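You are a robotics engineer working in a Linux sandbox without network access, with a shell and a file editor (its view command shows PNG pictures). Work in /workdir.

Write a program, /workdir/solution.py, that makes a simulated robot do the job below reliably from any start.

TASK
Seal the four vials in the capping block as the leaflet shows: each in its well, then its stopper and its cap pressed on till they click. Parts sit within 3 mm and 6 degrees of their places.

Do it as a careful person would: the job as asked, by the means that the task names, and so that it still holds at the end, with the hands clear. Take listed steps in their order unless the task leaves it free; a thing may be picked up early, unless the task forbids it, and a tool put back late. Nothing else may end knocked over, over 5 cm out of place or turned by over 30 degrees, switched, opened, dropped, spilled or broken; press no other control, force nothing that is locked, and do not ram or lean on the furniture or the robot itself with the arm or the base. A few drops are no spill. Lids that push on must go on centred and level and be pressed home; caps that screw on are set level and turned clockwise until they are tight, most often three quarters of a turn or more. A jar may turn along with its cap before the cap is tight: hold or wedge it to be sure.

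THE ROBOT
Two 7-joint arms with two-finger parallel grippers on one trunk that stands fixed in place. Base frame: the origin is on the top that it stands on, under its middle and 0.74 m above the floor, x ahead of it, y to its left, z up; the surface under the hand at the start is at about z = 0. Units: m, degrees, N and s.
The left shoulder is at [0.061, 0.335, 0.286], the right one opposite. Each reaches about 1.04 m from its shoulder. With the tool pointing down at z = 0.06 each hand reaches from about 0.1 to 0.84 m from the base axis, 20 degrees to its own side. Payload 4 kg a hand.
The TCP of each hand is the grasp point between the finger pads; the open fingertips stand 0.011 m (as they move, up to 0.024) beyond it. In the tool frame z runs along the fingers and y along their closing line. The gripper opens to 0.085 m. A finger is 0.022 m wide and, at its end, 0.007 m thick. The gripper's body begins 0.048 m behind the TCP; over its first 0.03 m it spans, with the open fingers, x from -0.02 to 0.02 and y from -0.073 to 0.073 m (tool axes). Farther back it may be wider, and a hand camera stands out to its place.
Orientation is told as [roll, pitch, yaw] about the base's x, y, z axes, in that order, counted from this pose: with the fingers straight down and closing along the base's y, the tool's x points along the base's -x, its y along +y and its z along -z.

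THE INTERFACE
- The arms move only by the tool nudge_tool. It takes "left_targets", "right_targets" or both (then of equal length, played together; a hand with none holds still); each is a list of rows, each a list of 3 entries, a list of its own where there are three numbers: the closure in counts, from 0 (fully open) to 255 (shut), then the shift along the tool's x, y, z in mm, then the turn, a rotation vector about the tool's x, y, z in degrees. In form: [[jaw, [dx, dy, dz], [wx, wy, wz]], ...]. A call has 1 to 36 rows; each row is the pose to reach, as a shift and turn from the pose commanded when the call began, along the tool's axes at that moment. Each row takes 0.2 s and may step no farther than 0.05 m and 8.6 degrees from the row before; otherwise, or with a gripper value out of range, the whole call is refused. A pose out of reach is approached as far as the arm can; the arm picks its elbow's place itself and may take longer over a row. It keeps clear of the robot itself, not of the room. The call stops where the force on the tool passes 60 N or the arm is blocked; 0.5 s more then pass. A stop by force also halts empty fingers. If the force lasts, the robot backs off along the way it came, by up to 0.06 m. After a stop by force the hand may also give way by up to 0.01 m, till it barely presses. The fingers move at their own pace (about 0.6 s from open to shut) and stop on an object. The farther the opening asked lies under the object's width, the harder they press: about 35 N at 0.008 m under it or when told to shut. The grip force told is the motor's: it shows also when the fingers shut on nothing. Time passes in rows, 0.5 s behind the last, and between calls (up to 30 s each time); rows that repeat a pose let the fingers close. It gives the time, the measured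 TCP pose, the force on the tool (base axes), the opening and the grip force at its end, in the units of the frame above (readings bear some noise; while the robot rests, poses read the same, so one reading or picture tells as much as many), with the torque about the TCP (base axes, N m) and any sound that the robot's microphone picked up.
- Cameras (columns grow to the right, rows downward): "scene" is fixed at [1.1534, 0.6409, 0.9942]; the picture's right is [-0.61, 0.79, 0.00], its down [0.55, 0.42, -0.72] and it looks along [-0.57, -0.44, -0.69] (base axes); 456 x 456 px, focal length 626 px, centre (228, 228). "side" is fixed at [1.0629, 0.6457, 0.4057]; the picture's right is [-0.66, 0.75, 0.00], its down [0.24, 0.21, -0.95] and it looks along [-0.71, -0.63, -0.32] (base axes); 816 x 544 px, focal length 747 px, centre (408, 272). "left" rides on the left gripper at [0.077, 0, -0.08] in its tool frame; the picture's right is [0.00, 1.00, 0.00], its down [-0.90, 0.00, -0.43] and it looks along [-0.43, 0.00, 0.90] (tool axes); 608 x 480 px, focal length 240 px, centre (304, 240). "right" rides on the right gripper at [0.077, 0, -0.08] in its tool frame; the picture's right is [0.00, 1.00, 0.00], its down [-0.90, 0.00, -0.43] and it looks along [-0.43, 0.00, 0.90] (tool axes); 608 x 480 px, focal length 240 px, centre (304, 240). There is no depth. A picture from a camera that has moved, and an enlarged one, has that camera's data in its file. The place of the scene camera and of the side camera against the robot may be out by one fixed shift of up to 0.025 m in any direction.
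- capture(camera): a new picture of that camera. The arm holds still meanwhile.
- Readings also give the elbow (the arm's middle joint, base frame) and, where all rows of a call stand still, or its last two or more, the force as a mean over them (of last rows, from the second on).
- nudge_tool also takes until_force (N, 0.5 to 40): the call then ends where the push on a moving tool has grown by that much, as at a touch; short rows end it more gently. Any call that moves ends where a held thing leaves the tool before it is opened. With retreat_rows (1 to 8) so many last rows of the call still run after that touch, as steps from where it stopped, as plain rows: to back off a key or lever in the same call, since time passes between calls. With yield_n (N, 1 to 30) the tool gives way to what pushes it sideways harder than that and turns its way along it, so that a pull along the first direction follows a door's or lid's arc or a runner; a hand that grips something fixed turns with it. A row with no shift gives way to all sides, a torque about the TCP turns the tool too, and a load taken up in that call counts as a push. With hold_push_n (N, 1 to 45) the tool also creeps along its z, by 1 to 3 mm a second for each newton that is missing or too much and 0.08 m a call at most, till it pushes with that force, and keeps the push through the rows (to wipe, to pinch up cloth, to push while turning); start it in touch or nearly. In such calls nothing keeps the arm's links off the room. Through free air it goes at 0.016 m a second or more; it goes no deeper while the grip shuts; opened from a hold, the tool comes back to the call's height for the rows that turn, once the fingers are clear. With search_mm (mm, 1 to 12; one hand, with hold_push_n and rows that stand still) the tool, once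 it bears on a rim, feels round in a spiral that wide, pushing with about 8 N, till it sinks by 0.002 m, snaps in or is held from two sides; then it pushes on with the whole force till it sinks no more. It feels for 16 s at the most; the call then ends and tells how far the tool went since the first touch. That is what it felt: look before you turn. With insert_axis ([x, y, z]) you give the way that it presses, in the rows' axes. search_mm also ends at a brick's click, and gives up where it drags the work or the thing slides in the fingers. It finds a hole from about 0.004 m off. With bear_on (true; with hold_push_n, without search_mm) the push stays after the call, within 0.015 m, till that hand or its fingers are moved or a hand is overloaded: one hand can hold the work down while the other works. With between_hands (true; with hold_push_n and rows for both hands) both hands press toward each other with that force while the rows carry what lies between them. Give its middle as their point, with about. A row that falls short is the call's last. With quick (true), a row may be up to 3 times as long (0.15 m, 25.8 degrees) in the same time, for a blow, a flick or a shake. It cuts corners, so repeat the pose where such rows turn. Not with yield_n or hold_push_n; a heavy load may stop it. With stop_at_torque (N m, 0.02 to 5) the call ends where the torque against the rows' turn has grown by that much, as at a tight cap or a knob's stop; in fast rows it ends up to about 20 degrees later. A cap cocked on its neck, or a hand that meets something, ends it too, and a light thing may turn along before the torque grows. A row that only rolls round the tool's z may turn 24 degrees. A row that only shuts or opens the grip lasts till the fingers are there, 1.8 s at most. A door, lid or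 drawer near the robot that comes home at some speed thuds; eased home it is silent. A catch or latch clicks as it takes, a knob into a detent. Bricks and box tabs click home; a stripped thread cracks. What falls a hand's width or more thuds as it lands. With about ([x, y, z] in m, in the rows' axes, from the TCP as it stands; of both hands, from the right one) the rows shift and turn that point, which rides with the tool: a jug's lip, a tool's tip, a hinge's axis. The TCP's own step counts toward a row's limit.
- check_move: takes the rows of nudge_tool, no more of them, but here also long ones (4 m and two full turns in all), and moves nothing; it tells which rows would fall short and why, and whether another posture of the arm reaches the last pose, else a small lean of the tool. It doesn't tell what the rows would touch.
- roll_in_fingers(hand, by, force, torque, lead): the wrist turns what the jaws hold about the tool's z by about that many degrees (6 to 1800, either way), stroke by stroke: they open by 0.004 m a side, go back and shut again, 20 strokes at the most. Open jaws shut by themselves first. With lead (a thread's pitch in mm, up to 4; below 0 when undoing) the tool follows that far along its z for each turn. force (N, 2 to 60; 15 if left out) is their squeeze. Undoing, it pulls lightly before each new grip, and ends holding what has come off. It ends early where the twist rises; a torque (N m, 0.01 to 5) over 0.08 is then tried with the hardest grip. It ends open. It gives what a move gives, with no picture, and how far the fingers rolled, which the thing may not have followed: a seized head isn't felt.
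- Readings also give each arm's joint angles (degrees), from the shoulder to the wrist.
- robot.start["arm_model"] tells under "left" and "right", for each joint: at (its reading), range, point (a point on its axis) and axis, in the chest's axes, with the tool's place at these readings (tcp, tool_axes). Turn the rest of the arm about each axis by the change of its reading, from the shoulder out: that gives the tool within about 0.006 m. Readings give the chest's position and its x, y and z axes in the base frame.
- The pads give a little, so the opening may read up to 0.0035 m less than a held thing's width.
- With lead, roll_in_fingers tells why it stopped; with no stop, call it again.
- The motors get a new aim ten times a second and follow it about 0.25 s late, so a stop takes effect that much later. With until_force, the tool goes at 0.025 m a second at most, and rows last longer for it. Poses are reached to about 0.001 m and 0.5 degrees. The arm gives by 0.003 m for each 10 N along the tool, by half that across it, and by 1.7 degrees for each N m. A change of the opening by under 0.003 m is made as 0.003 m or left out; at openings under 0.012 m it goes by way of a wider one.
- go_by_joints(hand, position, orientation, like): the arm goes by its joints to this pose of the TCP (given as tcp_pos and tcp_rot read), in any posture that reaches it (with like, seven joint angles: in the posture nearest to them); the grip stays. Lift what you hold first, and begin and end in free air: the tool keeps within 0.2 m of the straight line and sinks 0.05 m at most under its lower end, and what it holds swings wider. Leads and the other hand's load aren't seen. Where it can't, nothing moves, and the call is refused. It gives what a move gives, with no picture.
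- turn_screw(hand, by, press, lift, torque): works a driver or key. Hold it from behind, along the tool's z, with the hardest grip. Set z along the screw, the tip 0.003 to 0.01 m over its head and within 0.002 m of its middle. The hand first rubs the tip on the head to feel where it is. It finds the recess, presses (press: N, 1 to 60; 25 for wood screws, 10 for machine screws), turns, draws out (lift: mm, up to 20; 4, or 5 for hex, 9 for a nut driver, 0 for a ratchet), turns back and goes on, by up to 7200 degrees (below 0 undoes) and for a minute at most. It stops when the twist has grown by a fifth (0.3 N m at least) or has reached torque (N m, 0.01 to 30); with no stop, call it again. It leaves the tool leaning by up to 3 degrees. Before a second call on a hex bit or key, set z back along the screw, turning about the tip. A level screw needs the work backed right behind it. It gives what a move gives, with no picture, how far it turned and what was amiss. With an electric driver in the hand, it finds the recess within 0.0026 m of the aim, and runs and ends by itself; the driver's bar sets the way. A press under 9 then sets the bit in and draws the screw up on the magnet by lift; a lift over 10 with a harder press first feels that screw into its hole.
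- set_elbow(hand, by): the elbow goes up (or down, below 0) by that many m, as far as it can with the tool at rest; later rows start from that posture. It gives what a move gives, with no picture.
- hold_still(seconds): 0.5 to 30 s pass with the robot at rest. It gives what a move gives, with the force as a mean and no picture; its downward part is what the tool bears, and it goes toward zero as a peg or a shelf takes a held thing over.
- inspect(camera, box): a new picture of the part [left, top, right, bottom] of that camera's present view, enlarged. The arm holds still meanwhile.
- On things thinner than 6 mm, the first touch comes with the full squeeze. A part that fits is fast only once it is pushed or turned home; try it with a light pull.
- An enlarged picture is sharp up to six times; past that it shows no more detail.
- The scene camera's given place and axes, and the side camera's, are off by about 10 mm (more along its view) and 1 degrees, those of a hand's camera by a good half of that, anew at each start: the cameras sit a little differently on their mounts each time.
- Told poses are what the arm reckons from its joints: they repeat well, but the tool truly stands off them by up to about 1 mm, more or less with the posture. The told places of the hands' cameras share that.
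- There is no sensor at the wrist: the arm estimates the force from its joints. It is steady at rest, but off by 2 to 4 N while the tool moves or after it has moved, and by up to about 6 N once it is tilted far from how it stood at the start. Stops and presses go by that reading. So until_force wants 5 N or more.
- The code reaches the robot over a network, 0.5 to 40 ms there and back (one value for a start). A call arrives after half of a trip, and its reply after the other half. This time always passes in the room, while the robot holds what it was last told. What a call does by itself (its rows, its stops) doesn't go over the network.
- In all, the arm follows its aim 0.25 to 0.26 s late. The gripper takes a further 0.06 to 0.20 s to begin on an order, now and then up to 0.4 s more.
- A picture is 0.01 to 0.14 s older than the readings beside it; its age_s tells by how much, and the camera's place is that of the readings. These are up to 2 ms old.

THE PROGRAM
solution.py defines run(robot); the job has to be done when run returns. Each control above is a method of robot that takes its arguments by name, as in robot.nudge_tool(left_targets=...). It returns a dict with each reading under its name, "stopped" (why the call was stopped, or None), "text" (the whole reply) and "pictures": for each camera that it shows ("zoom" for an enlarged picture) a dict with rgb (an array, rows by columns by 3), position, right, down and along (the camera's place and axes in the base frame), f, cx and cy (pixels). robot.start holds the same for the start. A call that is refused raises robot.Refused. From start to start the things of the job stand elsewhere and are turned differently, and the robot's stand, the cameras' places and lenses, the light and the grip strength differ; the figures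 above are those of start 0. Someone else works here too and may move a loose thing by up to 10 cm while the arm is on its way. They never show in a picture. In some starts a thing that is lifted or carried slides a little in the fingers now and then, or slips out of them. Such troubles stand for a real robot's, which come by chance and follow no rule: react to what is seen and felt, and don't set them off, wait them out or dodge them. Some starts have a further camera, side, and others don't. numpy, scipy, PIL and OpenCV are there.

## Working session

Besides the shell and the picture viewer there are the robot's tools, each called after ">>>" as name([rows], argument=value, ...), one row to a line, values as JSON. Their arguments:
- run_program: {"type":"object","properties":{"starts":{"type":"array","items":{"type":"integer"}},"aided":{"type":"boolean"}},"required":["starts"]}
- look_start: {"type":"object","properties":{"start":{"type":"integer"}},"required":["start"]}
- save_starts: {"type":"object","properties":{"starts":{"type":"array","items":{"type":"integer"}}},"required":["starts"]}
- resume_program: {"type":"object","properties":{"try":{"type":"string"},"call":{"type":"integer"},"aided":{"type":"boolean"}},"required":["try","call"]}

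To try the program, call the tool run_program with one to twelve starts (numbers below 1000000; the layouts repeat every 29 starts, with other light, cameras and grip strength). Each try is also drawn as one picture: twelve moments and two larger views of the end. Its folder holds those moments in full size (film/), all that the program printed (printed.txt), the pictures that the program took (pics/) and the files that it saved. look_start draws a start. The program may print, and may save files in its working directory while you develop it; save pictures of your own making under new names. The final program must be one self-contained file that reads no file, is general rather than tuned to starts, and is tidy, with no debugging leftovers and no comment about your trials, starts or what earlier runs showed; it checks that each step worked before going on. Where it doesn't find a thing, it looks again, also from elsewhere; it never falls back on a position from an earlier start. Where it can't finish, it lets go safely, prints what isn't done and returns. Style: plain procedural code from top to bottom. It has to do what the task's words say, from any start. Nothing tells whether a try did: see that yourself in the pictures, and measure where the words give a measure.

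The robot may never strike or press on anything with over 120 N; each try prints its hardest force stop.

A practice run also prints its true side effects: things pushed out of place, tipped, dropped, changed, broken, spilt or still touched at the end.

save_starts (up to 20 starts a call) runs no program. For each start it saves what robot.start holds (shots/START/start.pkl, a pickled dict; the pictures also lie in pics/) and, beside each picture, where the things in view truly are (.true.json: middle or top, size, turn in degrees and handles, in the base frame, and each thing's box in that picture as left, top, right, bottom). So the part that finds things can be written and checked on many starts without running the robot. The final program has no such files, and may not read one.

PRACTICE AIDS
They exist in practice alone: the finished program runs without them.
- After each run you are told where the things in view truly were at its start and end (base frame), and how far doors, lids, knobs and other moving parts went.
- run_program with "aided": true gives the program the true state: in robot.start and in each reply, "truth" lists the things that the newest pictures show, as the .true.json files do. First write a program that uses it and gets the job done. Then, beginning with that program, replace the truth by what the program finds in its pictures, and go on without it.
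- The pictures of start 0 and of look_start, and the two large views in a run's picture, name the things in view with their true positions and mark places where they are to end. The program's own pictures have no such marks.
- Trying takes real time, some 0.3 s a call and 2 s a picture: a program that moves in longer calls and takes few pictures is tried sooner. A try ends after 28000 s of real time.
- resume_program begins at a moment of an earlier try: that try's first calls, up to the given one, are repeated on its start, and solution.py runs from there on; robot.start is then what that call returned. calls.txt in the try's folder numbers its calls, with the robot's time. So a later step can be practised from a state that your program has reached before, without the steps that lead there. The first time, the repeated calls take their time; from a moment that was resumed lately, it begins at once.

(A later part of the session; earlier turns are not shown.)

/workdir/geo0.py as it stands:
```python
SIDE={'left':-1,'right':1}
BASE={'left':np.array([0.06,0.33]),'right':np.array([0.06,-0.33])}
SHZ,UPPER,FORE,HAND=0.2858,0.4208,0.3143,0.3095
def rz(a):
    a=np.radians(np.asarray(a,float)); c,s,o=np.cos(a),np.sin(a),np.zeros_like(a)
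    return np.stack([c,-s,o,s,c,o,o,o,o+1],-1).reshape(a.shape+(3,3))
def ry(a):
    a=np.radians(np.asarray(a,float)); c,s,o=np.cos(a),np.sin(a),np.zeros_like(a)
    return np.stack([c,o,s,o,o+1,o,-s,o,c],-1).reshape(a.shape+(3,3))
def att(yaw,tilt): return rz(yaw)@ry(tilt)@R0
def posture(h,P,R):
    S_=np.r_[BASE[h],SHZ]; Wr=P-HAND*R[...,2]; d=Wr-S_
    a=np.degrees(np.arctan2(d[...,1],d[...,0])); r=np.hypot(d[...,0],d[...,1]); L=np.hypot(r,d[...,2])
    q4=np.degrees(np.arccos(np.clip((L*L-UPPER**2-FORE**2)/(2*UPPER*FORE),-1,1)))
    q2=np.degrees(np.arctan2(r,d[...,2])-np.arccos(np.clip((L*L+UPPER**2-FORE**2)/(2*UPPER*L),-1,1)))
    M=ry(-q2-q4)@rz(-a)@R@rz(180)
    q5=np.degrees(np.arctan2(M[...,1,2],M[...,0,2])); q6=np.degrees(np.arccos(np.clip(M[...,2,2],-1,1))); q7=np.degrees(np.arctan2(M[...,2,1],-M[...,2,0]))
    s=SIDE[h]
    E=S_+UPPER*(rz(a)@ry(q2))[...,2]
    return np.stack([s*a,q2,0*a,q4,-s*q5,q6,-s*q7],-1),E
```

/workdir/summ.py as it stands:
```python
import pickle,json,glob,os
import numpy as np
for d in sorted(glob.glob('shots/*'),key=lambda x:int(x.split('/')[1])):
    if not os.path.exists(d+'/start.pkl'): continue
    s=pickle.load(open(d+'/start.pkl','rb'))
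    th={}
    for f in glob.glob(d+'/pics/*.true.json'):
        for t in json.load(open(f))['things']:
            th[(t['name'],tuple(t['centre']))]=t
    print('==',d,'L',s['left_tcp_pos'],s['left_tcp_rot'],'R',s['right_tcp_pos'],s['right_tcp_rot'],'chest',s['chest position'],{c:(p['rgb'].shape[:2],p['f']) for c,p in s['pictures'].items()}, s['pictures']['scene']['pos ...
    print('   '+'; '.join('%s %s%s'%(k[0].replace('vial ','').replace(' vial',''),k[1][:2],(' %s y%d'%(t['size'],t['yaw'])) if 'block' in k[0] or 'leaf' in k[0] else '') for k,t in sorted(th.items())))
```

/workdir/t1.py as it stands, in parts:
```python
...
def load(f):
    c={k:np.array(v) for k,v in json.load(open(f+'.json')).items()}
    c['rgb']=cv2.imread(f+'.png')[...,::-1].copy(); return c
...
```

```bash
cd /workdir; python summ.py | cut -c1-900; python - <<'E'
import pickle,collections,re
data,S=pickle.load(open('runs/012_start5/probe.pkl','rb'))
C=collections.Counter((d[0],re.sub(r'[-\d.]+','N',d[4])[:200]) for d in data)
for k,v in C.most_common(30): print(v,k)
E
```

```text
== shots/0 L [0.5149, 0.4701, 0.2517] [0.0, 0.0, 0.0] R [0.3726, -0.0538, 0.2968] [0.0, 0.0, -0.1] chest [0.0002, 0.0001, 0.2856] {'scene': ((456, 456), 626.4), 'right': ((480, 608), 240.3), 'left': ((480, 608), 240.3), 'side': ((544, 816), 747.3)} [1.1534 0.6409 0.9942]
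   black stopper (0.073, 0.067); black stopper (0.134, -0.035); blue cap (0.27, -0.052); blue cap (0.406, 0.195); large clear (0.501, -0.038); large clear (0.713, -0.037); orange stopper (0.012, -0.083); orange stopper (0.517, 0.18); red cap (0.184, 0.105); red cap (0.27, 0.203); small amber (0.576, 0.259); small amber (0.699, 0.227); capping block (0.375, 0.1) [0.28, 0.076, 0.026] y-180; sealing leaflet (0.39, -0.241) [0.42, 0.193, 0.265] y-174
== shots/1 L [0.444, 0.4425, 0.3509] [0.0, 0.0, 0.0] R [0.4573, -0.0548, 0.245] [0.1, -0.2, -0.1] chest [-0.0002, 0.0001, 0.2859] {'scene': ((456, 456), 400.5), 'right': ((480, 608), 240.3), 'left': ((480, 608), 240.3), 'side': ((544, 816), 747.3)} [1.1895 0.2701 0.6292]
   black stopper (0.175, 0.126); black stopper (0.495, -0.097); blue cap (0.256, 0.203); blue cap (0.402, -0.058); cracked brown pump rotor (0.815, -0.07); large clear (0.627, 0.076); large clear (0.727, 0.021); orange stopper (0.091, 0.118); orange stopper (0.337, 0.184); red cap (0.138, -0.041); red cap (0.24, -0.042); small amber (0.422, 0.199); small amber (0.746, 0.237); capping block (0.363, 0.098) [0.28, 0.076, 0.026] y-178; sealing leaflet (0.428, -0.25) [0.42, 0.193, 0.265] y174
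== shots/2 L [0.4331, 0.3286, 0.2497] [0.2, -0.1, -0.2] R [0.4513, -0.088, 0.2835] [0.0, 0.0, 0.0] chest [-0.0001, 0.0002, 0.2856] {'scene': ((456, 456), 385.1), 'right': ((480, 608), 240.3), 'left': ((480, 608), 240.3), 'side': ((544, 816), 747.3)} [ 0.7817 -0.0603  0.7247]
   black stopper (0.021, 0.14); black stopper (0.173, 0.275); blue cap (0.228, -0.271); blue cap (0.365, -0.149); cracked brown pump rotor (0.37, 0.515); large clear (0.049, 0.432); large clear (0.198, 0.351); orange stopper (0.244, 0.198); orange stopper (0.28, 0.088); red cap (0.291, -0.125); red cap (0.385, 0.135); small amber (0.247, 0.019); small amber (0.372, 0.407); capping block (0.136, 0.033) [0.28, 0.076, 0.026] y80; sealing leaflet (0.543, 0.152) [0.42, 0.193, 0.265] y-91; white pump rotor (0.37, 0.605)
== shots/3 L [0.4982, 0.3163, 0.2594] [0.0, 0.0, -0.1] R [0.4405, -0.1309, 0.2543] [-0.1, 0.0, 0.1] chest [-0.0, -0.0, 0.2859] {'scene': ((456, 456), 468.1), 'right': ((480, 608), 240.3), 'left': ((480, 608), 240.3), 'side': ((544, 816), 747.3)} [-0.2036  0.1307  0.7819]
   black stopper (0.231, -0.081); black stopper (0.374, 0.048); blue cap (0.311, 0.015); blue cap (0.433, -0.023); cracked brown pump rotor (0.815, -0.07); large clear (0.584, 0.083); large clear (0.733, -0.041); orange stopper (0.156, 0.031); orange stopper (0.533, 0.255); red cap (0.055, 0.215); red cap (0.227, 0.262); small amber (0.537, -0.022); small amber (0.621, 0.229); capping block (0.336, 0.13) [0.28, 0.076, 0.026] y-179; sealing leaflet (0.419, -0.245) [0.42, 0.193, 0.265] y-169
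== shots/4 L [0.5417, -0.0436, 0.3286] [0.0, 0.0, 0.0] R [0.2054, -0.7812, 0.2709] [0.0, 0.0, 0.0] chest [0.0003, 0.0001, 0.2858] {'scene': ((456, 456), 626.4), 'right': ((480, 608), 240.3), 'left': ((480, 608), 240.3), 'side': ((544, 816), 747.3)} [-0.3112 -1.1078  1.2071]
   black stopper (0.153, -0.26); black stopper (0.243, -0.489); blue cap (0.117, -0.64); blue cap (0.358, -0.479); cracked brown pump rotor (0.37, 0.015); large clear (-0.021, -0.229); large clear (0.277, -0.334); orange stopper (0.152, -0.516); orange stopper (0.409, -0.756); red cap (0.19, -0.726); red cap (0.237, -0.596); small amber (0.188, -0.391); small amber (0.297, -0.238); syrup pump leaflet (0.549, 0.195) [0.42, 0.193, 0.265] y-90; capping block (0.002, -0.565) [0.28, 0.076, 0.026] y85; white pump rotor (0.37, 0.105)
== shots/5 L [0.4532, 0.078, 0.3481] [0.0, 0.0, 0.0] R [0.5503, -0.4015, 0.2588] [0.0, 0.0, -0.1] chest [-0.0, 0.0001, 0.2857] {'scene': ((456, 456), 409.7), 'right': ((480, 608), 240.3), 'left': ((480, 608), 240.3), 'side': ((544, 816), 747.3)} [0.6188 0.5677 0.7935]
   black stopper (0.278, 0.005); black stopper (0.398, 0.006); blue cap (0.17, -0.247); blue cap (0.178, -0.392); large clear (0.251, 0.254); large clear (0.416, 0.264); orange stopper (0.309, -0.067); orange stopper (0.348, 0.113); red cap (0.267, -0.159); red cap (0.326, -0.286); small amber (0.163, 0.375); small amber (0.362, 0.341); capping block (0.183, 0.025) [0.28, 0.076, 0.026] y-99; sealing leaflet (0.55, -0.058) [0.42, 0.193, 0.265] y-86
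== shots/6 L [0.4706, 0.4008, 0.2906] [0.0, 0.0, 0.0] R [0.3746, -0.0323, 0.2823] [-0.1, 0.1, 0.3] chest [0.0002, 0.0, 0.2857] {'scene': ((456, 456), 455.9), 'right': ((480, 608), 240.3), 'left': ((480, 608), 240.3), 'side': ((544, 816), 747.3)} [1.0381 0.4652 0.6235]
   black stopper (0.111, 0.156); black stopper (0.644, 0.225); blue cap (0.218, 0.207); blue cap (0.273, -0.03); large clear (0.583, 0.019); large clear (0.748, 0.186); orange stopper (0.47, 0.054); orange stopper (0.628, 0.123); red cap (0.068, 0.067); red cap (0.378, 0.015); small amber (0.346, -0.095); small amber (0.661, 0.041); capping block (0.429, 0.216) [0.28, 0.076, 0.026] y144; sealing leaflet (0.424, -0.244) [0.42, 0.193, 0.265] y178
== shots/7 L [0.3766, 0.0, 0.2688] [0.0, 0.0, 0.1] R [0.4742, -0.4819, 0.3145] [0.0, 0.0, 0.0] chest [-0.0001, 0.0001, 0.2857] {'scene': ((456, 456), 556.5), 'right': ((480, 608), 240.3), 'left': ((480, 608), 240.3), 'side': ((544, 816), 655.2)} [ 0.775  -0.5519  0.6946]
   black stopper (0.192, 0.198); black stopper (0.287, -0.075); blue cap (0.29, -0.271); blue cap (0.317, -0.334); large clear (0.274, 0.12); large clear (0.309, 0.226); orange stopper (0.195, -0.18); orange stopper (0.341, -0.124); red cap (0.07, -0.206); red cap (0.266, -0.21); small amber (0.038, 0.236); small amber (0.326, 0.033); capping block (0.169, 0.001) [0.28, 0.076, 0.026] y-94; sealing leaflet (0.557, 0.034) [0.42, 0.193, 0.265] y-87
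== shots/8 L [0.5385, -0.0733, 0.331] [0.0, 0.0, -0.1] R [0.4394, -0.5725, 0.2492] [0.0, 0.0, 0.0] chest [-0.0, -0.0001, 0.2859] {'scene': ((456, 456), 584.0), 'right': ((480, 608), 240.3), 'left': ((480, 608), 240.3), 'side': ((544, 816), 747.3)} [ 0.6472 -0.5273  0.8685]
   black stopper (0.088, -0.145); black stopper (0.421, -0.033); blue cap (0.045, -0.209); blue cap (0.247, -0.481); large clear (0.119, 0.245); large clear (0.28, 0.076); orange stopper (0.192, 0.112); orange stopper (0.281, -0.097); red cap (0.209, 0.055); red cap (0.29, -0.275); small amber (0.351, -0.173); small amber (0.409, 0.082); capping block (0.2, -0.125) [0.28, 0.076, 0.026] y-90; sealing leaflet (0.56, -0.179) [0.42, 0.193, 0.265] y-90
== shots/9 L [0.4178, 0.1913, 0.2665] [0.0, 0.0, 0.0] R [0.4326, -0.1561, 0.3091] [0.0, -0.1, 0.0] chest [-0.0, 0.0001, 0.286] {'scene': ((456, 456), 395.9), 'right': ((480, 608), 240.3), 'left': ((480, 608), 240.3), 'side': ((544, 816), 520.2)} [0.8867 0.0973 0.6109]
   black stopper (0.128, -0.128); black stopper (0.358, 0.187); blue cap (0.154, -0.247); blue cap (0.336, -0.104); cracked brown pump rotor (0.37, 0.515); large clear (0.161, 0.286); large clear (0.304, 0.274); orange stopper (0.243, -0.105); orange stopper (0.288, 0.191); red cap (0.071, 0.054); red cap (0.356, 0.059); small amber (0.15, 0.432); small amber (0.346, 0.419); capping block (0.189, 0.075) [0.28, 0.076, 0.026] y-98; sealing leaflet (0.543, 0.084) [0.42, 0.193, 0.265] y-97
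== shots/10 L [0.5402, 0.0586, 0.2852] [0.0, 0.0, 0.0] R [0.4143, -0.4259, 0.2619] [0.0, 0.0, 0.0] chest [-0.0, -0.0001, 0.286] {'scene': ((456, 456), 419.9), 'right': ((480, 608), 240.3), 'left': ((480, 608), 240.3), 'side': ((544, 816), 706.6)} [-0.0546  0.3773  0.8697]
   black stopper (0.086, -0.063); black stopper (0.27, -0.402); blue cap (0.106, -0.237); blue cap (0.286, -0.052); large clear (0.234, 0.231); large clear (0.395, 0.071); orange stopper (0.294, 0.153); orange stopper (0.325, -0.257); red cap (0.176, -0.287); red cap (0.339, -0.12); small amber (0.143, 0.222); small amber (0.343, 0.256); capping block (0.197, -0.004) [0.28, 0.076, 0.026] y-89; sealing leaflet (0.561, -0.016) [0.42, 0.193, 0.265] y-93
== shots/11 L [0.373, -0.047, 0.2484] [-0.1, 0.0, 0.0] R [0.4258, -0.6204, 0.3002] [0.0, 0.0, 0.0] chest [-0.0001, 0.0001, 0.2858] {'scene': ((456, 456), 362.3), 'right': ((480, 608), 240.3), 'left': ((480, 608), 240.3), 'side': ((544, 816), 725.3)} [0.6941 0.3343 0.7653]
   black stopper (0.121, 0.064); black stopper (0.236, -0.393); blue cap (0.343, -0.118); blue cap (0.39, -0.323); cracked brown pump rotor (0.37, 0.315); large clear (0.303, -0.221); large clear (0.328, 0.038); orange stopper (0.181, -0.413); orange stopper (0.344, -0.056); red cap (0.267, -0.049); red cap (0.308, -0.283); small amber (0.203, 0.234); small amber (0.296, 0.214); capping block (0.19, -0.128) [0.28, 0.076, 0.026] y-89; sealing leaflet (0.537, -0.06) [0.42, 0.193, 0.265] y-94
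== shots/12 L [0.3669, 0.4617, 0.333] [0.0, 0.0, 0.0] R [0.3757, 0.0168, 0.2931] [0.0, 0.0, 0.0] chest [0.0002, -0.0, 0.2858] {'scene': ((456, 456), 610.5), 'right': ((480, 608), 240.3), 'left': ((480, 608), 240.3), 'side': ((544, 816), 747.3)} [-0.4729 -0.1737  1.0716]
   black stopper (0.061, 0.173); black stopper (0.514, 0.307); blue cap (0.083, -0.125); blue cap (0.155, 0.248); cracked brown pump rotor (0.626, 0.315); large clear (0.193, 0.387); large clear (0.214, -0.024); orange stopper (0.28, 0.083); orange stopper (0.358, 0.047); red cap (-0.096, 0.107); red cap (0.131, -0.054); small amber (0.345, 0.371); small amber (0.448, 0.186); capping block (0.184, 0.11) [0.28, 0.076, 0.026] y-138; sealing leaflet (0.441, -0.133) [0.42, 0.193, 0.265] y-132; white pump rotor (0.516, 0.445)
== shots/13 L [0.3752, 0.0267, 0.259] [0.2, 0.1, -0.4] R [0.4403, -0.3187, 0.279] [0.0, 0.0, -0.1] chest [0.0001, -0.0, 0.2857] {'scene': ((456, 456), 626.4), 'right': ((480, 608), 240.3), 'left': ((480, 608), 240.3), 'side': ((544, 816), 747.3)} [0.783  0.8628 1.3255]
   black stopper (0.203, 0.201); black stopper (0.39, -0.189); blue cap (0.128, 0.021); blue cap (0.242, -0.37); large clear (0.066, 0.14); large clear (0.301, 0.309); orange stopper (0.291, -0.054); orange stopper (0.342, -0.296); red cap (0.256, 0.14); red cap (0.376, -0.063); small amber (0.217, 0.294); small amber (0.346, 0.226); capping block (0.211, -0.048) [0.28, 0.076, 0.026] y-90; sealing leaflet (0.548, -0.042) [0.42, 0.193, 0.265] y-95
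== shots/15 L [0.5362, -0.0875, 0.2653] [0.1, 0.0, 0.0] R [0.489, -0.6102, 0.2433] [0.0, 0.0, 0.0] chest [0.0001, -0.0001, 0.2858] {'scene': ((456, 456), 470.5), 'right': ((480, 608), 240.3), 'left': ((480, 608), 240.3), 'side': ((544, 816), 747.3)} [ 0.0359 -1.0943  0.809 ]
   black stopper (0.131, -0.802); blue cap (0.304, -0.775); blue cap (0.327, -0.617); cracked brown pump rotor (0.37, 0.015); large clear (0.336, -0.248); large clear (0.382, -0.362); orange stopper (0.23, -0.651); orange stopper (0.374, -0.508); red cap (0.149, -0.702); red cap (0.36, -0.455); small amber (0.142, -0.096); small amber (0.248, -0.093); syrup pump leaflet (0.549, 0.195) [0.42, 0.193, 0.265] y-90; capping block (0.225, -0.405) [0.28, 0.076, 0.026] y-83; sealing leaflet (0.556, -0.497) [0.42, 0.193, 0.265] y-84; white pump rotor (0.37, 0.105)
== shots/16 L [0.4704, 0.4655, 0.2514] [0.0, -0.1, 0.0] R [0.4527, -0.0794, 0.3137] [0.1, -0.1, 0.0] chest [0.0001, 0.0001, 0.2858] {'scene': ((456, 456), 467.2), 'right': ((480, 608), 240.3), 'left': ((480, 608), 240.3), 'side': ((544, 816), 747.3)} [-0.3329  0.3276  0.6094]
   black stopper (0.391, 0.023); black stopper (0.45, -0.028); blue cap (0.067, 0.155); blue cap (0.197, -0.07); large clear (0.567, 0.065); large clear (0.663, 0.023); orange stopper (0.228, 0.036); orange stopper (0.298, 0.018); red cap (0.084, 0.083); red cap (0.12, 0.006); small amber (0.578, 0.187); small amber (0.598, -0.054); capping block (0.363, 0.174) [0.28, 0.076, 0.026] y-152; sealing leaflet (0.431, -0.239) [0.42, 0.193, 0.265] y-171
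== shots/17 L [0.4598, 0.4628, 0.3445] [-0.1, 0.1, 0.2] R [0.3731, -0.0465, 0.2882] [0.1, -0.1, 0.1] chest [0.0, -0.0001, 0.2859] {'scene': ((456, 456), 450.1), 'right': ((480, 608), 240.3), 'left': ((480, 608), 240.3), 'side': ((544, 816), 747.3)} [0.8677 0.4735 0.8189]
   black stopper (0.155, 0.15); black stopper (0.648, 0.099); blue cap (0.095, 0.023); blue cap (0.434, 0.183); large clear (0.438, 0.254); large clear (0.773, 0.018); orange stopper (0.379, -0.047); orange stopper (0.453, -0.089); red cap (0.25, -0.018); red cap (0.322, 0.303); small amber (0.571, -0.014); small amber (0.604, 0.172); capping block (0.397, 0.083) [0.28, 0.076, 0.026] y-175; sealing leaflet (0.478, -0.24) [0.42, 0.193, 0.265] y-179
== shots/18 L [0.4659, 0.3853, 0.3102] [0.1, 0.0, -0.1] R [0.3743, -0.0372, 0.3462] [0.0, 0.0, 0.0] chest [0.0001, 0.0001, 0.2859] {'scene': ((456, 456), 420.9), 'right': ((480, 608), 240.3), 'left': ((480, 608), 240.3), 'side': ((544, 816), 747.3)} [-0.0664 -0.293   0.8415]
   black stopper (0.308, -0.034); black stopper (0.339, 0.352); blue cap (0.015, -0.138); blue cap (0.309, -0.18); cracked brown pump rotor (0.37, 0.515); large clear (0.226, 0.285); large clear (0.321, 0.132); orange stopper (0.287, 0.035); orange stopper (0.355, 0.061); red cap (0.069, 0.06); red cap (0.097, 0.125); small amber (0.028, 0.166); small amber (0.264, 0.364); capping block (0.209, 0.03) [0.28, 0.076, 0.026] y-90; sealing leaflet (0.558, 0.113) [0.42, 0.193, 0.265] y-84; white pump rotor (0.37, 0.605)
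== shots/19 L [0.4806, 0.4692, 0.2754] [0.0, 0.0, -0.1] R [0.3761, 0.0263, 0.249] [0.0, 0.0, -0.1] chest [-0.0001, 0.0002, 0.2858] {'scene': ((456, 456), 601.5), 'right': ((480, 608), 240.3), 'left': ((480, 608), 240.3), 'side': ((544, 816), 747.3)} [0.5946 0.4462 0.8858]
   black stopper (0.199, 0.237); black stopper (0.35, -0.082); blue cap (0.108, -0.164); blue cap (0.336, 0.081); cracked brown pump rotor (0.37, 0.515); large clear (0.194, 0.421); large clear (0.32, 0.333); orange stopper (0.065, 0.171); orange stopper (0.078, 0.018); red cap (0.047, -0.228); red cap (0.32, -0.154); small amber (0.231, 0.327); small amber (0.342, 0.173); syrup pump leaflet (0.549, 0.695) [0.42, 0.193, 0.265] y-90; capping block (0.206, 0.043) [0.28, 0.076, 0.026] y-92; sealing leaflet (0.529, 0.054) [0.42, 0.193, 0.265] y-91
== shots/20 L [0.376, -0.0033, 0.2731] [0.0, 0.0, 0.0] R [0.4503, -0.5672, 0.3498] [0.0, 0.0, 0.0] chest [0.0001, 0.0, 0.2859] {'scene': ((456, 456), 405.3), 'right': ((480, 608), 240.3), 'left': ((480, 608), 240.3), 'side': ((544, 816), 747.3)} [ 0.1387 -1.1119  0.675 ]
   black stopper (0.122, -0.637); black stopper (0.21, -0.126); blue cap (0.072, -0.766); blue cap (0.361, -0.446); cracked brown pump rotor (0.37, 0.015); large clear (0.168, -0.044); large clear (0.307, -0.185); orange stopper (0.158, -0.337); orange stopper (0.219, -0.607); red cap (0.141, -0.425); red cap (0.167, -0.772); small amber (0.094, -0.238); small amber (0.341, -0.343); capping block (0.237, -0.432) [0.28, 0.076, 0.026] y-90; sealing leaflet (0.554, -0.506) [0.42, 0.193, 0.265] y-83; white pump rotor (0.37, 0.105)
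== shots/21 L [0.5416, 0.0427, 0.3384] [-0.1, 0.0, 0.0] R [0.5143, -0.4738, 0.3054] [-0.1, -0.1, 0.0] chest [0.0, 0.0, 0.2858] {'scene': ((456, 456), 567.4), 'right': ((480, 608), 240.3), 'left': ((480, 608), 240.3), 'side': ((544, 816), 747.3)} [0.56   0.486  0.8529]
   black stopper (0.326, -0.043); black stopper (0.336, -0.091); blue cap (0.173, -0.285); blue cap (0.318, -0.324); large clear (0.158, 0.204); large clear (0.393, 0.31); orange stopper (0.199, -0.222); orange stopper (0.412, 0.034); red cap (-0.017, -0.154); red cap (0.34, -0.199); small amber (0.229, 0.326); small amber (0.323, 0.022); capping block (0.221, -0.033) [0.28, 0.076, 0.026] y-86; sealing leaflet (0.554, 0.008) [0.42, 0.193, 0.265] y-87
== shots/22 L [0.4587, 0.0333, 0.2432] [0.0, 0.0, 0.0] R [0.41, -0.4362, 0.2744] [0.1, 0.0, 0.0] chest [-0.0, 0.0, 0.286] {'scene': ((456, 456), 556.5), 'right': ((480, 608), 240.3), 'left': ((480, 608), 240.3), 'side': ((544, 816), 747.3)} [0.4776 0.5673 0.5846]
   black stopper (0.12, -0.008); black stopper (0.273, -0.13); blue cap (0.194, -0.373); blue cap (0.363, -0.224); large clear (0.067, 0.216); large clear (0.348, 0.201); orange stopper (0.086, 0.112); orange stopper (0.258, -0.258); red cap (0.005, -0.1); red cap (0.318, -0.056); small amber (0.246, 0.22); small amber (0.289, 0.12); capping block (0.2, -0.025) [0.28, 0.076, 0.026] y-90; sealing leaflet (0.545, -0.074) [0.42, 0.193, 0.265] y-98
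== shots/23 L [0.5403, -0.0561, 0.3276] [0.0, 0.0, 0.0] R [0.3904, -0.5486, 0.3477] [0.0, -0.1, -0.1] chest [0.0001, -0.0001, 0.2857] {'scene': ((456, 456), 405.2), 'right': ((480, 608), 240.3), 'left': ((480, 608), 240.3), 'side': ((544, 816), 747.3)} [-0.1648  0.1509  0.8873]
   black stopper (0.304, -0.187); black stopper (0.332, -0.239); blue cap (0.121, -0.235); blue cap (0.286, -0.409); large clear (0.087, 0.096); large clear (0.295, 0.198); orange stopper (0.083, -0.112); orange stopper (0.322, -0.12); red cap (0.097, -0.031); red cap (0.385, -0.045); small amber (0.072, 0.23); small amber (0.344, 0.03); capping block (0.205, -0.006) [0.28, 0.076, 0.026] y-97; sealing leaflet (0.554, 0.006) [0.42, 0.193, 0.265] y-82
== shots/24 L [0.3976, 0.2315, 0.3116] [0.0, -0.1, 0.0] R [0.452, -0.0839, 0.3366] [0.0, 0.0, 0.0] chest [0.0, -0.0001, 0.2859] {'scene': ((456, 456), 419.1), 'right': ((480, 608), 240.3), 'left': ((480, 608), 240.3), 'side': ((544, 816), 747.3)} [1.0018 0.5501 0.6137]
   black stopper (0.319, 0.202); black stopper (0.508, 0.033); blue cap (0.087, 0.09); blue cap (0.434, 0.025); large clear (0.475, -0.061); large clear (0.607, 0.238); orange stopper (0.399, -0.038); orange stopper (0.558, 0.158); red cap (0.181, 0.205); red cap (0.231, -0.068); small amber (0.298, -0.03); small amber (0.702, -0.058); capping block (0.38, 0.108) [0.28, 0.076, 0.026] y-178; sealing leaflet (0.41, -0.226) [0.42, 0.193, 0.265] y175
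== shots/25 L [0.5426, -0.0175, 0.3332] [0.0, 0.1, 0.0] R [0.064, -0.8021, 0.2906] [0.0, 0.0, -0.1] chest [-0.0, 0.0001, 0.286] {'scene': ((456, 456), 457.7), 'right': ((480, 608), 240.3), 'left': ((480, 608), 240.3), 'side': ((544, 816), 747.3)} [-0.3611 -0.9505  0.738 ]
   black stopper (-0.033, -0.323); black stopper (0.171, -0.721); blue cap (0.109, -0.694); blue cap (0.23, -0.765); cracked brown pump rotor (0.37, 0.015); large clear (0.213, -0.175); large clear (0.353, -0.253); orange stopper (0.084, -0.422); orange stopper (0.203, -0.628); red cap (0.287, -0.651); red cap (0.361, -0.667); small amber (0.099, -0.103); small amber (0.363, -0.326); syrup pump leaflet (0.549, 0.195) [0.42, 0.193, 0.265] y-90; capping block (0.214, -0.416) [0.28, 0.076, 0.026] y-87; white pump rotor (0.37, 0.105)
== shots/26 L [0.4428, 0.1245, 0.2475] [-0.1, -0.1, 0.1] R [0.4713, -0.2705, 0.2792] [0.0, -0.1, 0.0] chest [0.0, -0.0, 0.2858] {'scene': ((456, 456), 384.5), 'right': ((480, 608), 240.3), 'left': ((480, 608), 240.3), 'side': ((544, 816), 747.3)} [-0.0908 -0.4461  0.8283]
   black stopper (0.126, -0.18); black stopper (0.273, 0.311); blue cap (0.288, 0.035); blue cap (0.336, -0.131); cracked brown pump rotor (0.37, 0.415); large clear (0.32, 0.163); large clear (0.347, 0.283); orange stopper (0.105, 0.076); orange stopper (0.31, -0.039); red cap (0.054, -0.091); red cap (0.384, 0.012); small amber (0.14, 0.17); small amber (0.198, 0.243); capping block (0.2, -0.025) [0.28, 0.076, 0.026] y-90; sealing leaflet (0.536, -0.052) [0.42, 0.193, 0.265] y-92
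== shots/27 L [0.5126, 0.3812, 0.2498] [0.0, -0.1, 0.0] R [0.5354, -0.0932, 0.2546] [0.0, 0.0, 0.0] chest [-0.0, 0.0001, 0.2859] {'scene': ((456, 456), 426.8), 'right': ((480, 608), 240.3), 'left': ((480, 608), 240.3), 'side': ((544, 816), 747.3)} [0.9485 0.4347 0.7558]
   black stopper (0.306, 0.024); black stopper (0.461, 0.244); blue cap (0.422, 0.173); blue cap (0.45, -0.048); cracked brown pump rotor (0.815, -0.07); large clear (0.575, 0.077); large clear (0.739, 0.054); orange stopper (0.041, 0.098); orange stopper (0.192, 0.048); red cap (0.176, -0.046); red cap (0.322, 0.185); small amber (0.599, 0.293); small amber (0.611, -0.056); capping block (0.375, 0.1) [0.28, 0.076, 0.026] y-180; sealing leaflet (0.443, -0.251) [0.42, 0.193, 0.265] y-172; white pump rotor (0.83, 0.1)
== shots/28 L [0.3958, 0.2332, 0.2895] [0.0, 0.0, -0.1] R [0.4377, -0.1407, 0.3317] [0.0, 0.0, 0.0] chest [-0.0001, -0.0001, 0.2859] {'scene': ((456, 456), 626.4), 'right': ((480, 608), 240.3), 'left': ((480, 608), 240.3), 'side': ((544, 816), 747.3)} [ 0.9205 -0.3576  1.0001]
   black stopper (0.133, -0.162); black stopper (0.302, -0.062); blue cap (0.298, 0.028); blue cap (0.32, -0.287); cracked brown pump rotor (0.37, 0.515); large clear (0.103, 0.425); large clear (0.34, 0.136); orange stopper (0.262, 0.344); orange stopper (0.373, 0.029); red cap (0.182, -0.313); red cap (0.247, -0.096); small amber (0.248, 0.208); small amber (0.264, 0.419); capping block (0.127, 0.112) [0.28, 0.076, 0.026] y100; sealing leaflet (0.524, 0.136) [0.42, 0.193, 0.265] y-85
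== shots/29 L [0.4155, 0.3507, 0.3274] [0.0, -0.1, 0.0] R [0.3756, -0.0216, 0.3364] [0.0, 0.0, 0.0] chest [-0.0001, 0.0, 0.2856] {'scene': ((456, 456), 513.0), 'right': ((480, 608), 240.3), 'left': ((480, 608), 240.3), 'side': ((544, 816), 705.3)} [1.0015 0.5602 0.6391]
   black stopper (0.073, 0.067); black stopper (0.134, -0.035); blue cap (0.27, -0.052); blue cap (0.406, 0.195); large clear (0.501, -0.038); large clear (0.713, -0.037); orange stopper (0.012, -0.083); orange stopper (0.517, 0.18); red cap (0.184, 0.105); red cap (0.27, 0.203); small amber (0.576, 0.259); small amber (0.699, 0.227); capping block (0.375, 0.1) [0.28, 0.076, 0.026] y-180; sealing leaflet (0.39, -0.241) [0.42, 0.193, 0.265] y-174
== shots/30 L [0.5217, 0.361, 0.2996] [0.2, 0.2, -0.1] R [0.3689, -0.0738, 0.3199] [0.0, 0.1, 0.0] chest [0.0001, -0.0001, 0.2859] {'scene': ((456, 456), 510.3), 'right': ((480, 608), 240.3), 'left': ((480, 608), 240.3), 'side': ((544, 816), 747.3)} [1.0562 0.3916 0.7704]
   black stopper (0.175, 0.126); black stopper (0.495, -0.097); blue cap (0.256, 0.203); blue cap (0.402, -0.058); large clear (0.627, 0.076); large clear (0.727, 0.021); orange stopper (0.091, 0.118); orange stopper (0.337, 0.183); red cap (0.138, -0.041); red cap (0.24, -0.042); small amber (0.422, 0.199); small amber (0.746, 0.237); capping block (0.363, 0.098) [0.28, 0.076, 0.026] y-178; sealing leaflet (0.427, -0.25) [0.42, 0.193, 0.265] y174
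== shots/31 L [0.4692, 0.2742, 0.2541] [0.0, 0.0, 0.0] R [0.5208, -0.1543, 0.2429] [0.0, 0.1, -0.1] chest [-0.0, -0.0, 0.2858] {'scene': ((456, 456), 626.4), 'right': ((480, 608), 240.3), 'left': ((480, 608), 240.3), 'side': ((544, 816), 660.4)} [-0.4882  1.1787  1.1784]
   black stopper (0.021, 0.14); black stopper (0.173, 0.275); blue cap (0.228, -0.271); blue cap (0.365, -0.149); cracked brown pump rotor (0.37, 0.515); large clear (0.049, 0.432); large clear (0.198, 0.35); orange stopper (0.244, 0.198); orange stopper (0.28, 0.088); red cap (0.291, -0.125); red cap (0.385, 0.135); small amber (0.247, 0.019); small amber (0.372, 0.407); capping block (0.136, 0.033) [0.28, 0.076, 0.026] y80; sealing leaflet (0.543, 0.152) [0.42, 0.193, 0.265] y-91; white pump rotor (0.37, 0.605)
== shots/43 L [0.4984, 0.313, 0.2491] [0.0, 0.0, 0.0] R [0.4487, -0.1005, 0.3095] [0.0, 0.0, 0.0] chest [-0.0, -0.0001, 0.2858] {'scene': ((456, 456), 619.6), 'right': ((480, 608), 240.3), 'left': ((480, 608), 240.3), 'side': ((544, 816), 703.4)} [-0.1916 -0.5479  1.0356]
   black stopper (-0.053, 0.407); black stopper (0.229, -0.179); blue cap (0.122, -0.162); blue cap (0.252, -0.079); cracked brown pump rotor (0.32, 0.565); large clear (0.227, 0.389); large clear (0.388, 0.394); orange stopper (0.069, 0.101); orange stopper (0.322, 0.192); red cap (-0.05, 0.165); red cap (0.307, 0.038); small amber (0.257, 0.123); small amber (0.349, 0.484); capping block (0.15, 0.125) [0.28, 0.076, 0.026] y-90; sealing leaflet (0.495, 0.058) [0.42, 0.193, 0.265] y-91
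632 (np.int64(0), 'every row is in reach')
478 (np.int64(1), 'every row is in reach')
185 (np.int64(2), 'every row is in reach')
154 (np.int64(0), "right hand would fall short: row N (row N: the arm would meet the robot's body; short by N m and N degrees; another posture of the arm reaches the last pose)")
126 (np.int64(1), 'right hand would fall short: row N (row N: the arm would meet the other arm; short by N m and N degrees; no clear posture reaches the last pose from here; it does with the tool turned by [N, N, N] deg')
110 (np.int64(0), "right hand would fall short: row N (row N: the arm would meet the robot's body; short by N m and N degrees; no clear posture reaches the last pose from here; it does with the tool turned by [N, N, N] ")
90 (np.int64(1), 'right hand would fall short: row N (row N: the arm would meet the other arm; short by N m and N degrees; no clear posture reaches the last pose from here)')
86 (np.int64(1), "right hand would fall short: row N (row N: the arm would meet the robot's body; short by N m and N degrees; no clear posture reaches the last pose from here; it does with the tool turned by [N, N, N] ")
58 (np.int64(2), "right hand would fall short: row N (row N: the arm would meet the robot's body; short by N m and N degrees; another posture of the arm reaches the last pose)")
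50 (np.int64(1), "right hand would fall short: row N (row N: the arm would meet the robot's body; short by N m and N degrees; another posture of the arm reaches the last pose)")
47 (np.int64(1), "right hand would fall short: row N (row N: the arm would meet the robot's body; short by N m and N degrees; no clear posture reaches the last pose from here)")
38 (np.int64(1), 'right hand would fall short: row N (row N: the arm would meet the other arm; short by N m and N degrees; another posture of the arm reaches the last pose)')
30 (np.int64(0), "right hand would fall short: row N (row N: the arm would meet the robot's body; short by N m and N degrees; no clear posture reaches the last pose from here)")
11 (np.int64(2), 'right hand would fall short: row N (row N: joint N at its end (N is at the shoulder); short by N m and N degrees; another posture of the arm reaches the last pose)')
10 (np.int64(0), 'right hand would fall short: row N (row N: the arm would meet the other arm; short by N m and N degrees; no clear posture reaches the last pose from here; it does with the tool turned by [N, N, N] deg')
7 (np.int64(2), "right hand would fall short: row N (row N: the arm would meet the robot's body; short by N m and N degrees; no clear posture reaches the last pose from here; it does with the tool turned by [N, N, N] ")
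2 (np.int64(1), 'right hand would fall short: row N (row N: joint N, N at its end (N is at the shoulder); short by N m and N degrees; another posture of the arm reaches the last pose)')
1 (np.int64(0), 'right hand would fall short: row N (row N: joint N, N at its end (N is at the shoulder); short by N m and N degrees; another posture of the arm reaches the last pose)')
1 (np.int64(0), 'right hand would fall short: row N (row N: the arm would meet the other arm; short by N m and N degrees; another posture of the arm reaches the last pose)')
1 (np.int64(1), 'right hand would fall short: row N (row N: joint N at its end (N is at the shoulder); short by N m and N degrees; another posture of the arm reaches the last pose)')
1 (np.int64(2), 'right hand would fall short: row N (row N: joint N, N at its end (N is at the shoulder); short by N m and N degrees; another posture of the arm reaches the last pose)')
```

View /workdir/start0/pics/000_side.png

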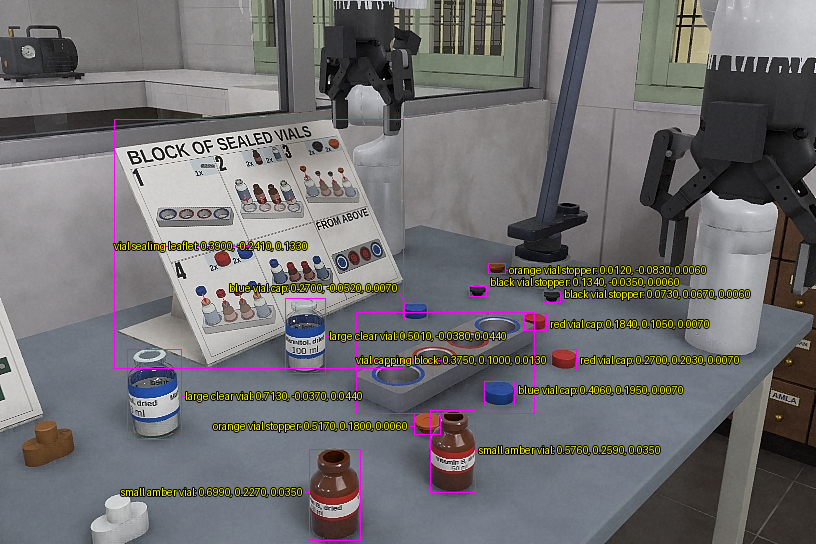

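```bash
cd /workdir; cat > t6.py <<'E'
import pickle,numpy as np
from scipy.spatial.transform import Rotation as Ro
R0=np.diag([-1.,1,-1])
exec(open('geo0.py').read())
data,S=pickle.load(open('runs/012_start5/probe.pkl','rb'))
P=np.array([d[1] for d in data]); yaw=np.array([d[2] for d in data]); tilt=np.array([d[3] for d in data]); k=np.array([d[0] for d in data])
ok=np.array(['every row' in d[4] for d in data]); oth=np.array(['another posture' in d[4] for d in data]); no=np.array(['no clear' in d[4] for d in data])
R=att(yaw,tilt)
# groups of spheres in tool frame (mm)
G={'tips':[(0,s*30,z,10) for s in(-1,1) for z in(12,-8)],
 'links':[(0,s*y,z,16) for s in(-1,1) for y,z in((42,-30),(52,-50),(52,-68),(30,-75))],
 'body':[(0,0,z,40) for z in(-85,-120,-160,-200,-240)]+[(0,0,z,48) for z in(-280,-310)],
 'box':[(-38,0,z,18) for z in(-92,-112)],
 'cam':[(83,0,-98,18)],
 'vis':[(60,y,-155,22) for y in(-25,0,25)]}
def cyl(X,c,r,z0,z1):
    a=np.hypot(X[...,0]-c[0],X[...,1]-c[1])-r; b=np.maximum(z0-X[...,2],X[...,2]-z1)
    return np.hypot(np.maximum(a,0),np.maximum(b,0))+np.minimum(np.maximum(a,b),0)
def box(X,lo,hi):
    q=np.maximum(np.array(lo)-X,X-np.array(hi)); return np.linalg.norm(np.maximum(q,0),axis=-1)+np.minimum(q.max(-1),0)
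def seg(X,a,b,r):
    a=np.array(a);b=np.array(b);t=np.clip(((X-a)@(b-a))/((b-a)@(b-a)),0,1); return np.linalg.norm(X-a-t[...,None]*(b-a),axis=-1)-r
O={'foot':lambda X:cyl(X,(0,0),0.05,0,0.05),'plate':lambda X:box(X,(-0.115,-0.03,0.05),(0.068,0.03,0.10)),'pole':lambda X:seg(X,(0,0,0.1),(-0.12,0,0.8),0.02),
 'lbase':lambda X:cyl(X,BASE['left'],0.046,0,0.33),'rbase':lambda X:cyl(X,BASE['right'],0.046,0,0.33)}
D={}
for g,s in G.items():
    s=np.array(s)/1000; X=P[:,None]+np.einsum('nij,kj->nki',R,s[:,:3])
    for o,f in O.items(): D[g,o]=(f(X)-s[:,3]).min(1)
print('min clearance among feasible (mm): lowest few')
for key,v in D.items():
    print(key,'ok',np.sort(v[ok])[:6].round(3)*1000,'oth',np.sort(v[oth])[:4].round(3)*1000)
A=np.min(list(D.values()),0)
for kk in range(3):
  print('k',kk)
  for lo in np.arange(-0.03,0.08,0.01):
    m=(A>=lo)&(A<lo+0.01)&(k==kk); print('  %.2f'%lo,ok[m].sum(),oth[m].sum(),no[m].sum())
E
python t6.py
```

```text
min clearance among feasible (mm): lowest few
('tips', 'foot') ok [ 5.  6. 12. 14. 14. 15.] oth [4. 6. 7. 8.]
('tips', 'plate') ok [-5. -2. -2. -2. -2. -2.] oth [-28. -28. -27. -27.]
('tips', 'pole') ok [10. 17. 19. 19. 20. 22.] oth [18. 22. 23. 27.]
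('tips', 'lbase') ok [ 7. 10. 11. 12. 13. 16.] oth [ 7.  8.  9. 14.]
('tips', 'rbase') ok [16. 17. 20. 24. 26. 30.] oth [14. 17. 20. 23.]
('links', 'foot') ok [ 2.  8.  9. 10. 11. 15.] oth [ 0.  4. 12. 12.]
('links', 'plate') ok [-24. -16. -15. -13. -13. -13.] oth [-40. -39. -38. -30.]
('links', 'pole') ok [-4. -2. -1. -1.  1.  1.] oth [ 6.  6.  9. 10.]
('links', 'lbase') ok [3. 5. 6. 6. 6. 8.] oth [ 7. 10. 14. 15.]
('links', 'rbase') ok [12. 18. 21. 24. 28. 32.] oth [19. 24. 28. 29.]
('body', 'foot') ok [34. 35. 38. 39. 41. 43.] oth [34. 34. 43. 45.]
('body', 'plate') ok [-10.  -6.  -4.  -3.  -3.  -2.] oth [-24. -24. -22. -21.]
('body', 'pole') ok [-10.  -7.  -3.   1.   6.   9.] oth [-14.  -2.  -1.  -1.]
('body', 'lbase') ok [-5. -4.  1.  6.  7. 11.] oth [-2.  9. 10. 19.]
('body', 'rbase') ok [34. 36. 39. 41. 45. 46.] oth [33. 37. 41. 44.]
('box', 'foot') ok [59. 60. 60. 63. 66. 67.] oth [58. 58. 59. 67.]
('box', 'plate') ok [ 7.  8. 10. 14. 15. 15.] oth [5. 6. 6. 7.]
('box', 'pole') ok [16. 23. 24. 26. 26. 29.] oth [12. 13. 17. 19.]
('box', 'lbase') ok [17. 17. 19. 19. 22. 22.] oth [16. 16. 21. 28.]
('box', 'rbase') ok [28. 32. 38. 40. 44. 47.] oth [25. 25. 37. 39.]
('cam', 'foot') ok [29. 30. 34. 34. 36. 40.] oth [43. 74. 77. 78.]
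('cam', 'plate') ok [-2.  3. 12. 12. 13. 15.] oth [ 5. 18. 19. 21.]
('cam', 'pole') ok [-8. -4.  4.  7.  8.  8.] oth [-7. -3.  1.  9.]
('cam', 'lbase') ok [ 1.  4.  8.  8.  9. 10.] oth [ 2. 13. 16. 24.]
('cam', 'rbase') ok [32. 33. 35. 40. 49. 56.] oth [27. 28. 36. 46.]
('vis', 'foot') ok [63. 65. 71. 71. 72. 73.] oth [ 88. 107. 117. 119.]
('vis', 'plate') ok [10. 19. 20. 27. 28. 34.] oth [40. 47. 50. 51.]
('vis', 'pole') ok [-2.  1.  1.  5.  6. 10.] oth [-7. -1. -0.  6.]
('vis', 'lbase') ok [ 2.  5.  9. 10. 10. 13.] oth [ 9. 21. 24. 25.]
('vis', 'rbase') ok [29. 33. 40. 42. 43. 44.] oth [21. 32. 34. 38.]
k 0
  -0.03 1 13 41
  -0.02 8 11 44
  -0.01 33 29 31
  0.00 41 19 11
  0.01 75 21 2
  0.02 62 18 1
  0.03 69 14 0
  0.04 72 11 0
  0.05 88 9 0
  0.06 62 5 0
  0.07 55 2 0
k 1
  -0.03 0 0 48
  -0.02 0 1 71
  -0.01 3 1 72
  0.00 21 5 67
  0.01 40 12 15
  0.02 57 13 10
  0.03 80 14 4
  0.04 61 14 3
  0.05 64 16 0
  0.06 55 7 2
  0.07 46 6 1
k 2
  -0.03 0 0 1
  -0.02 1 0 0
  -0.01 1 0 0
  0.00 2 0 2
  0.01 6 4 1
  0.02 8 7 1
  0.03 11 7 0
  0.04 14 9 0
  0.05 20 12 0
  0.06 27 6 0
  0.07 28 11 0
```

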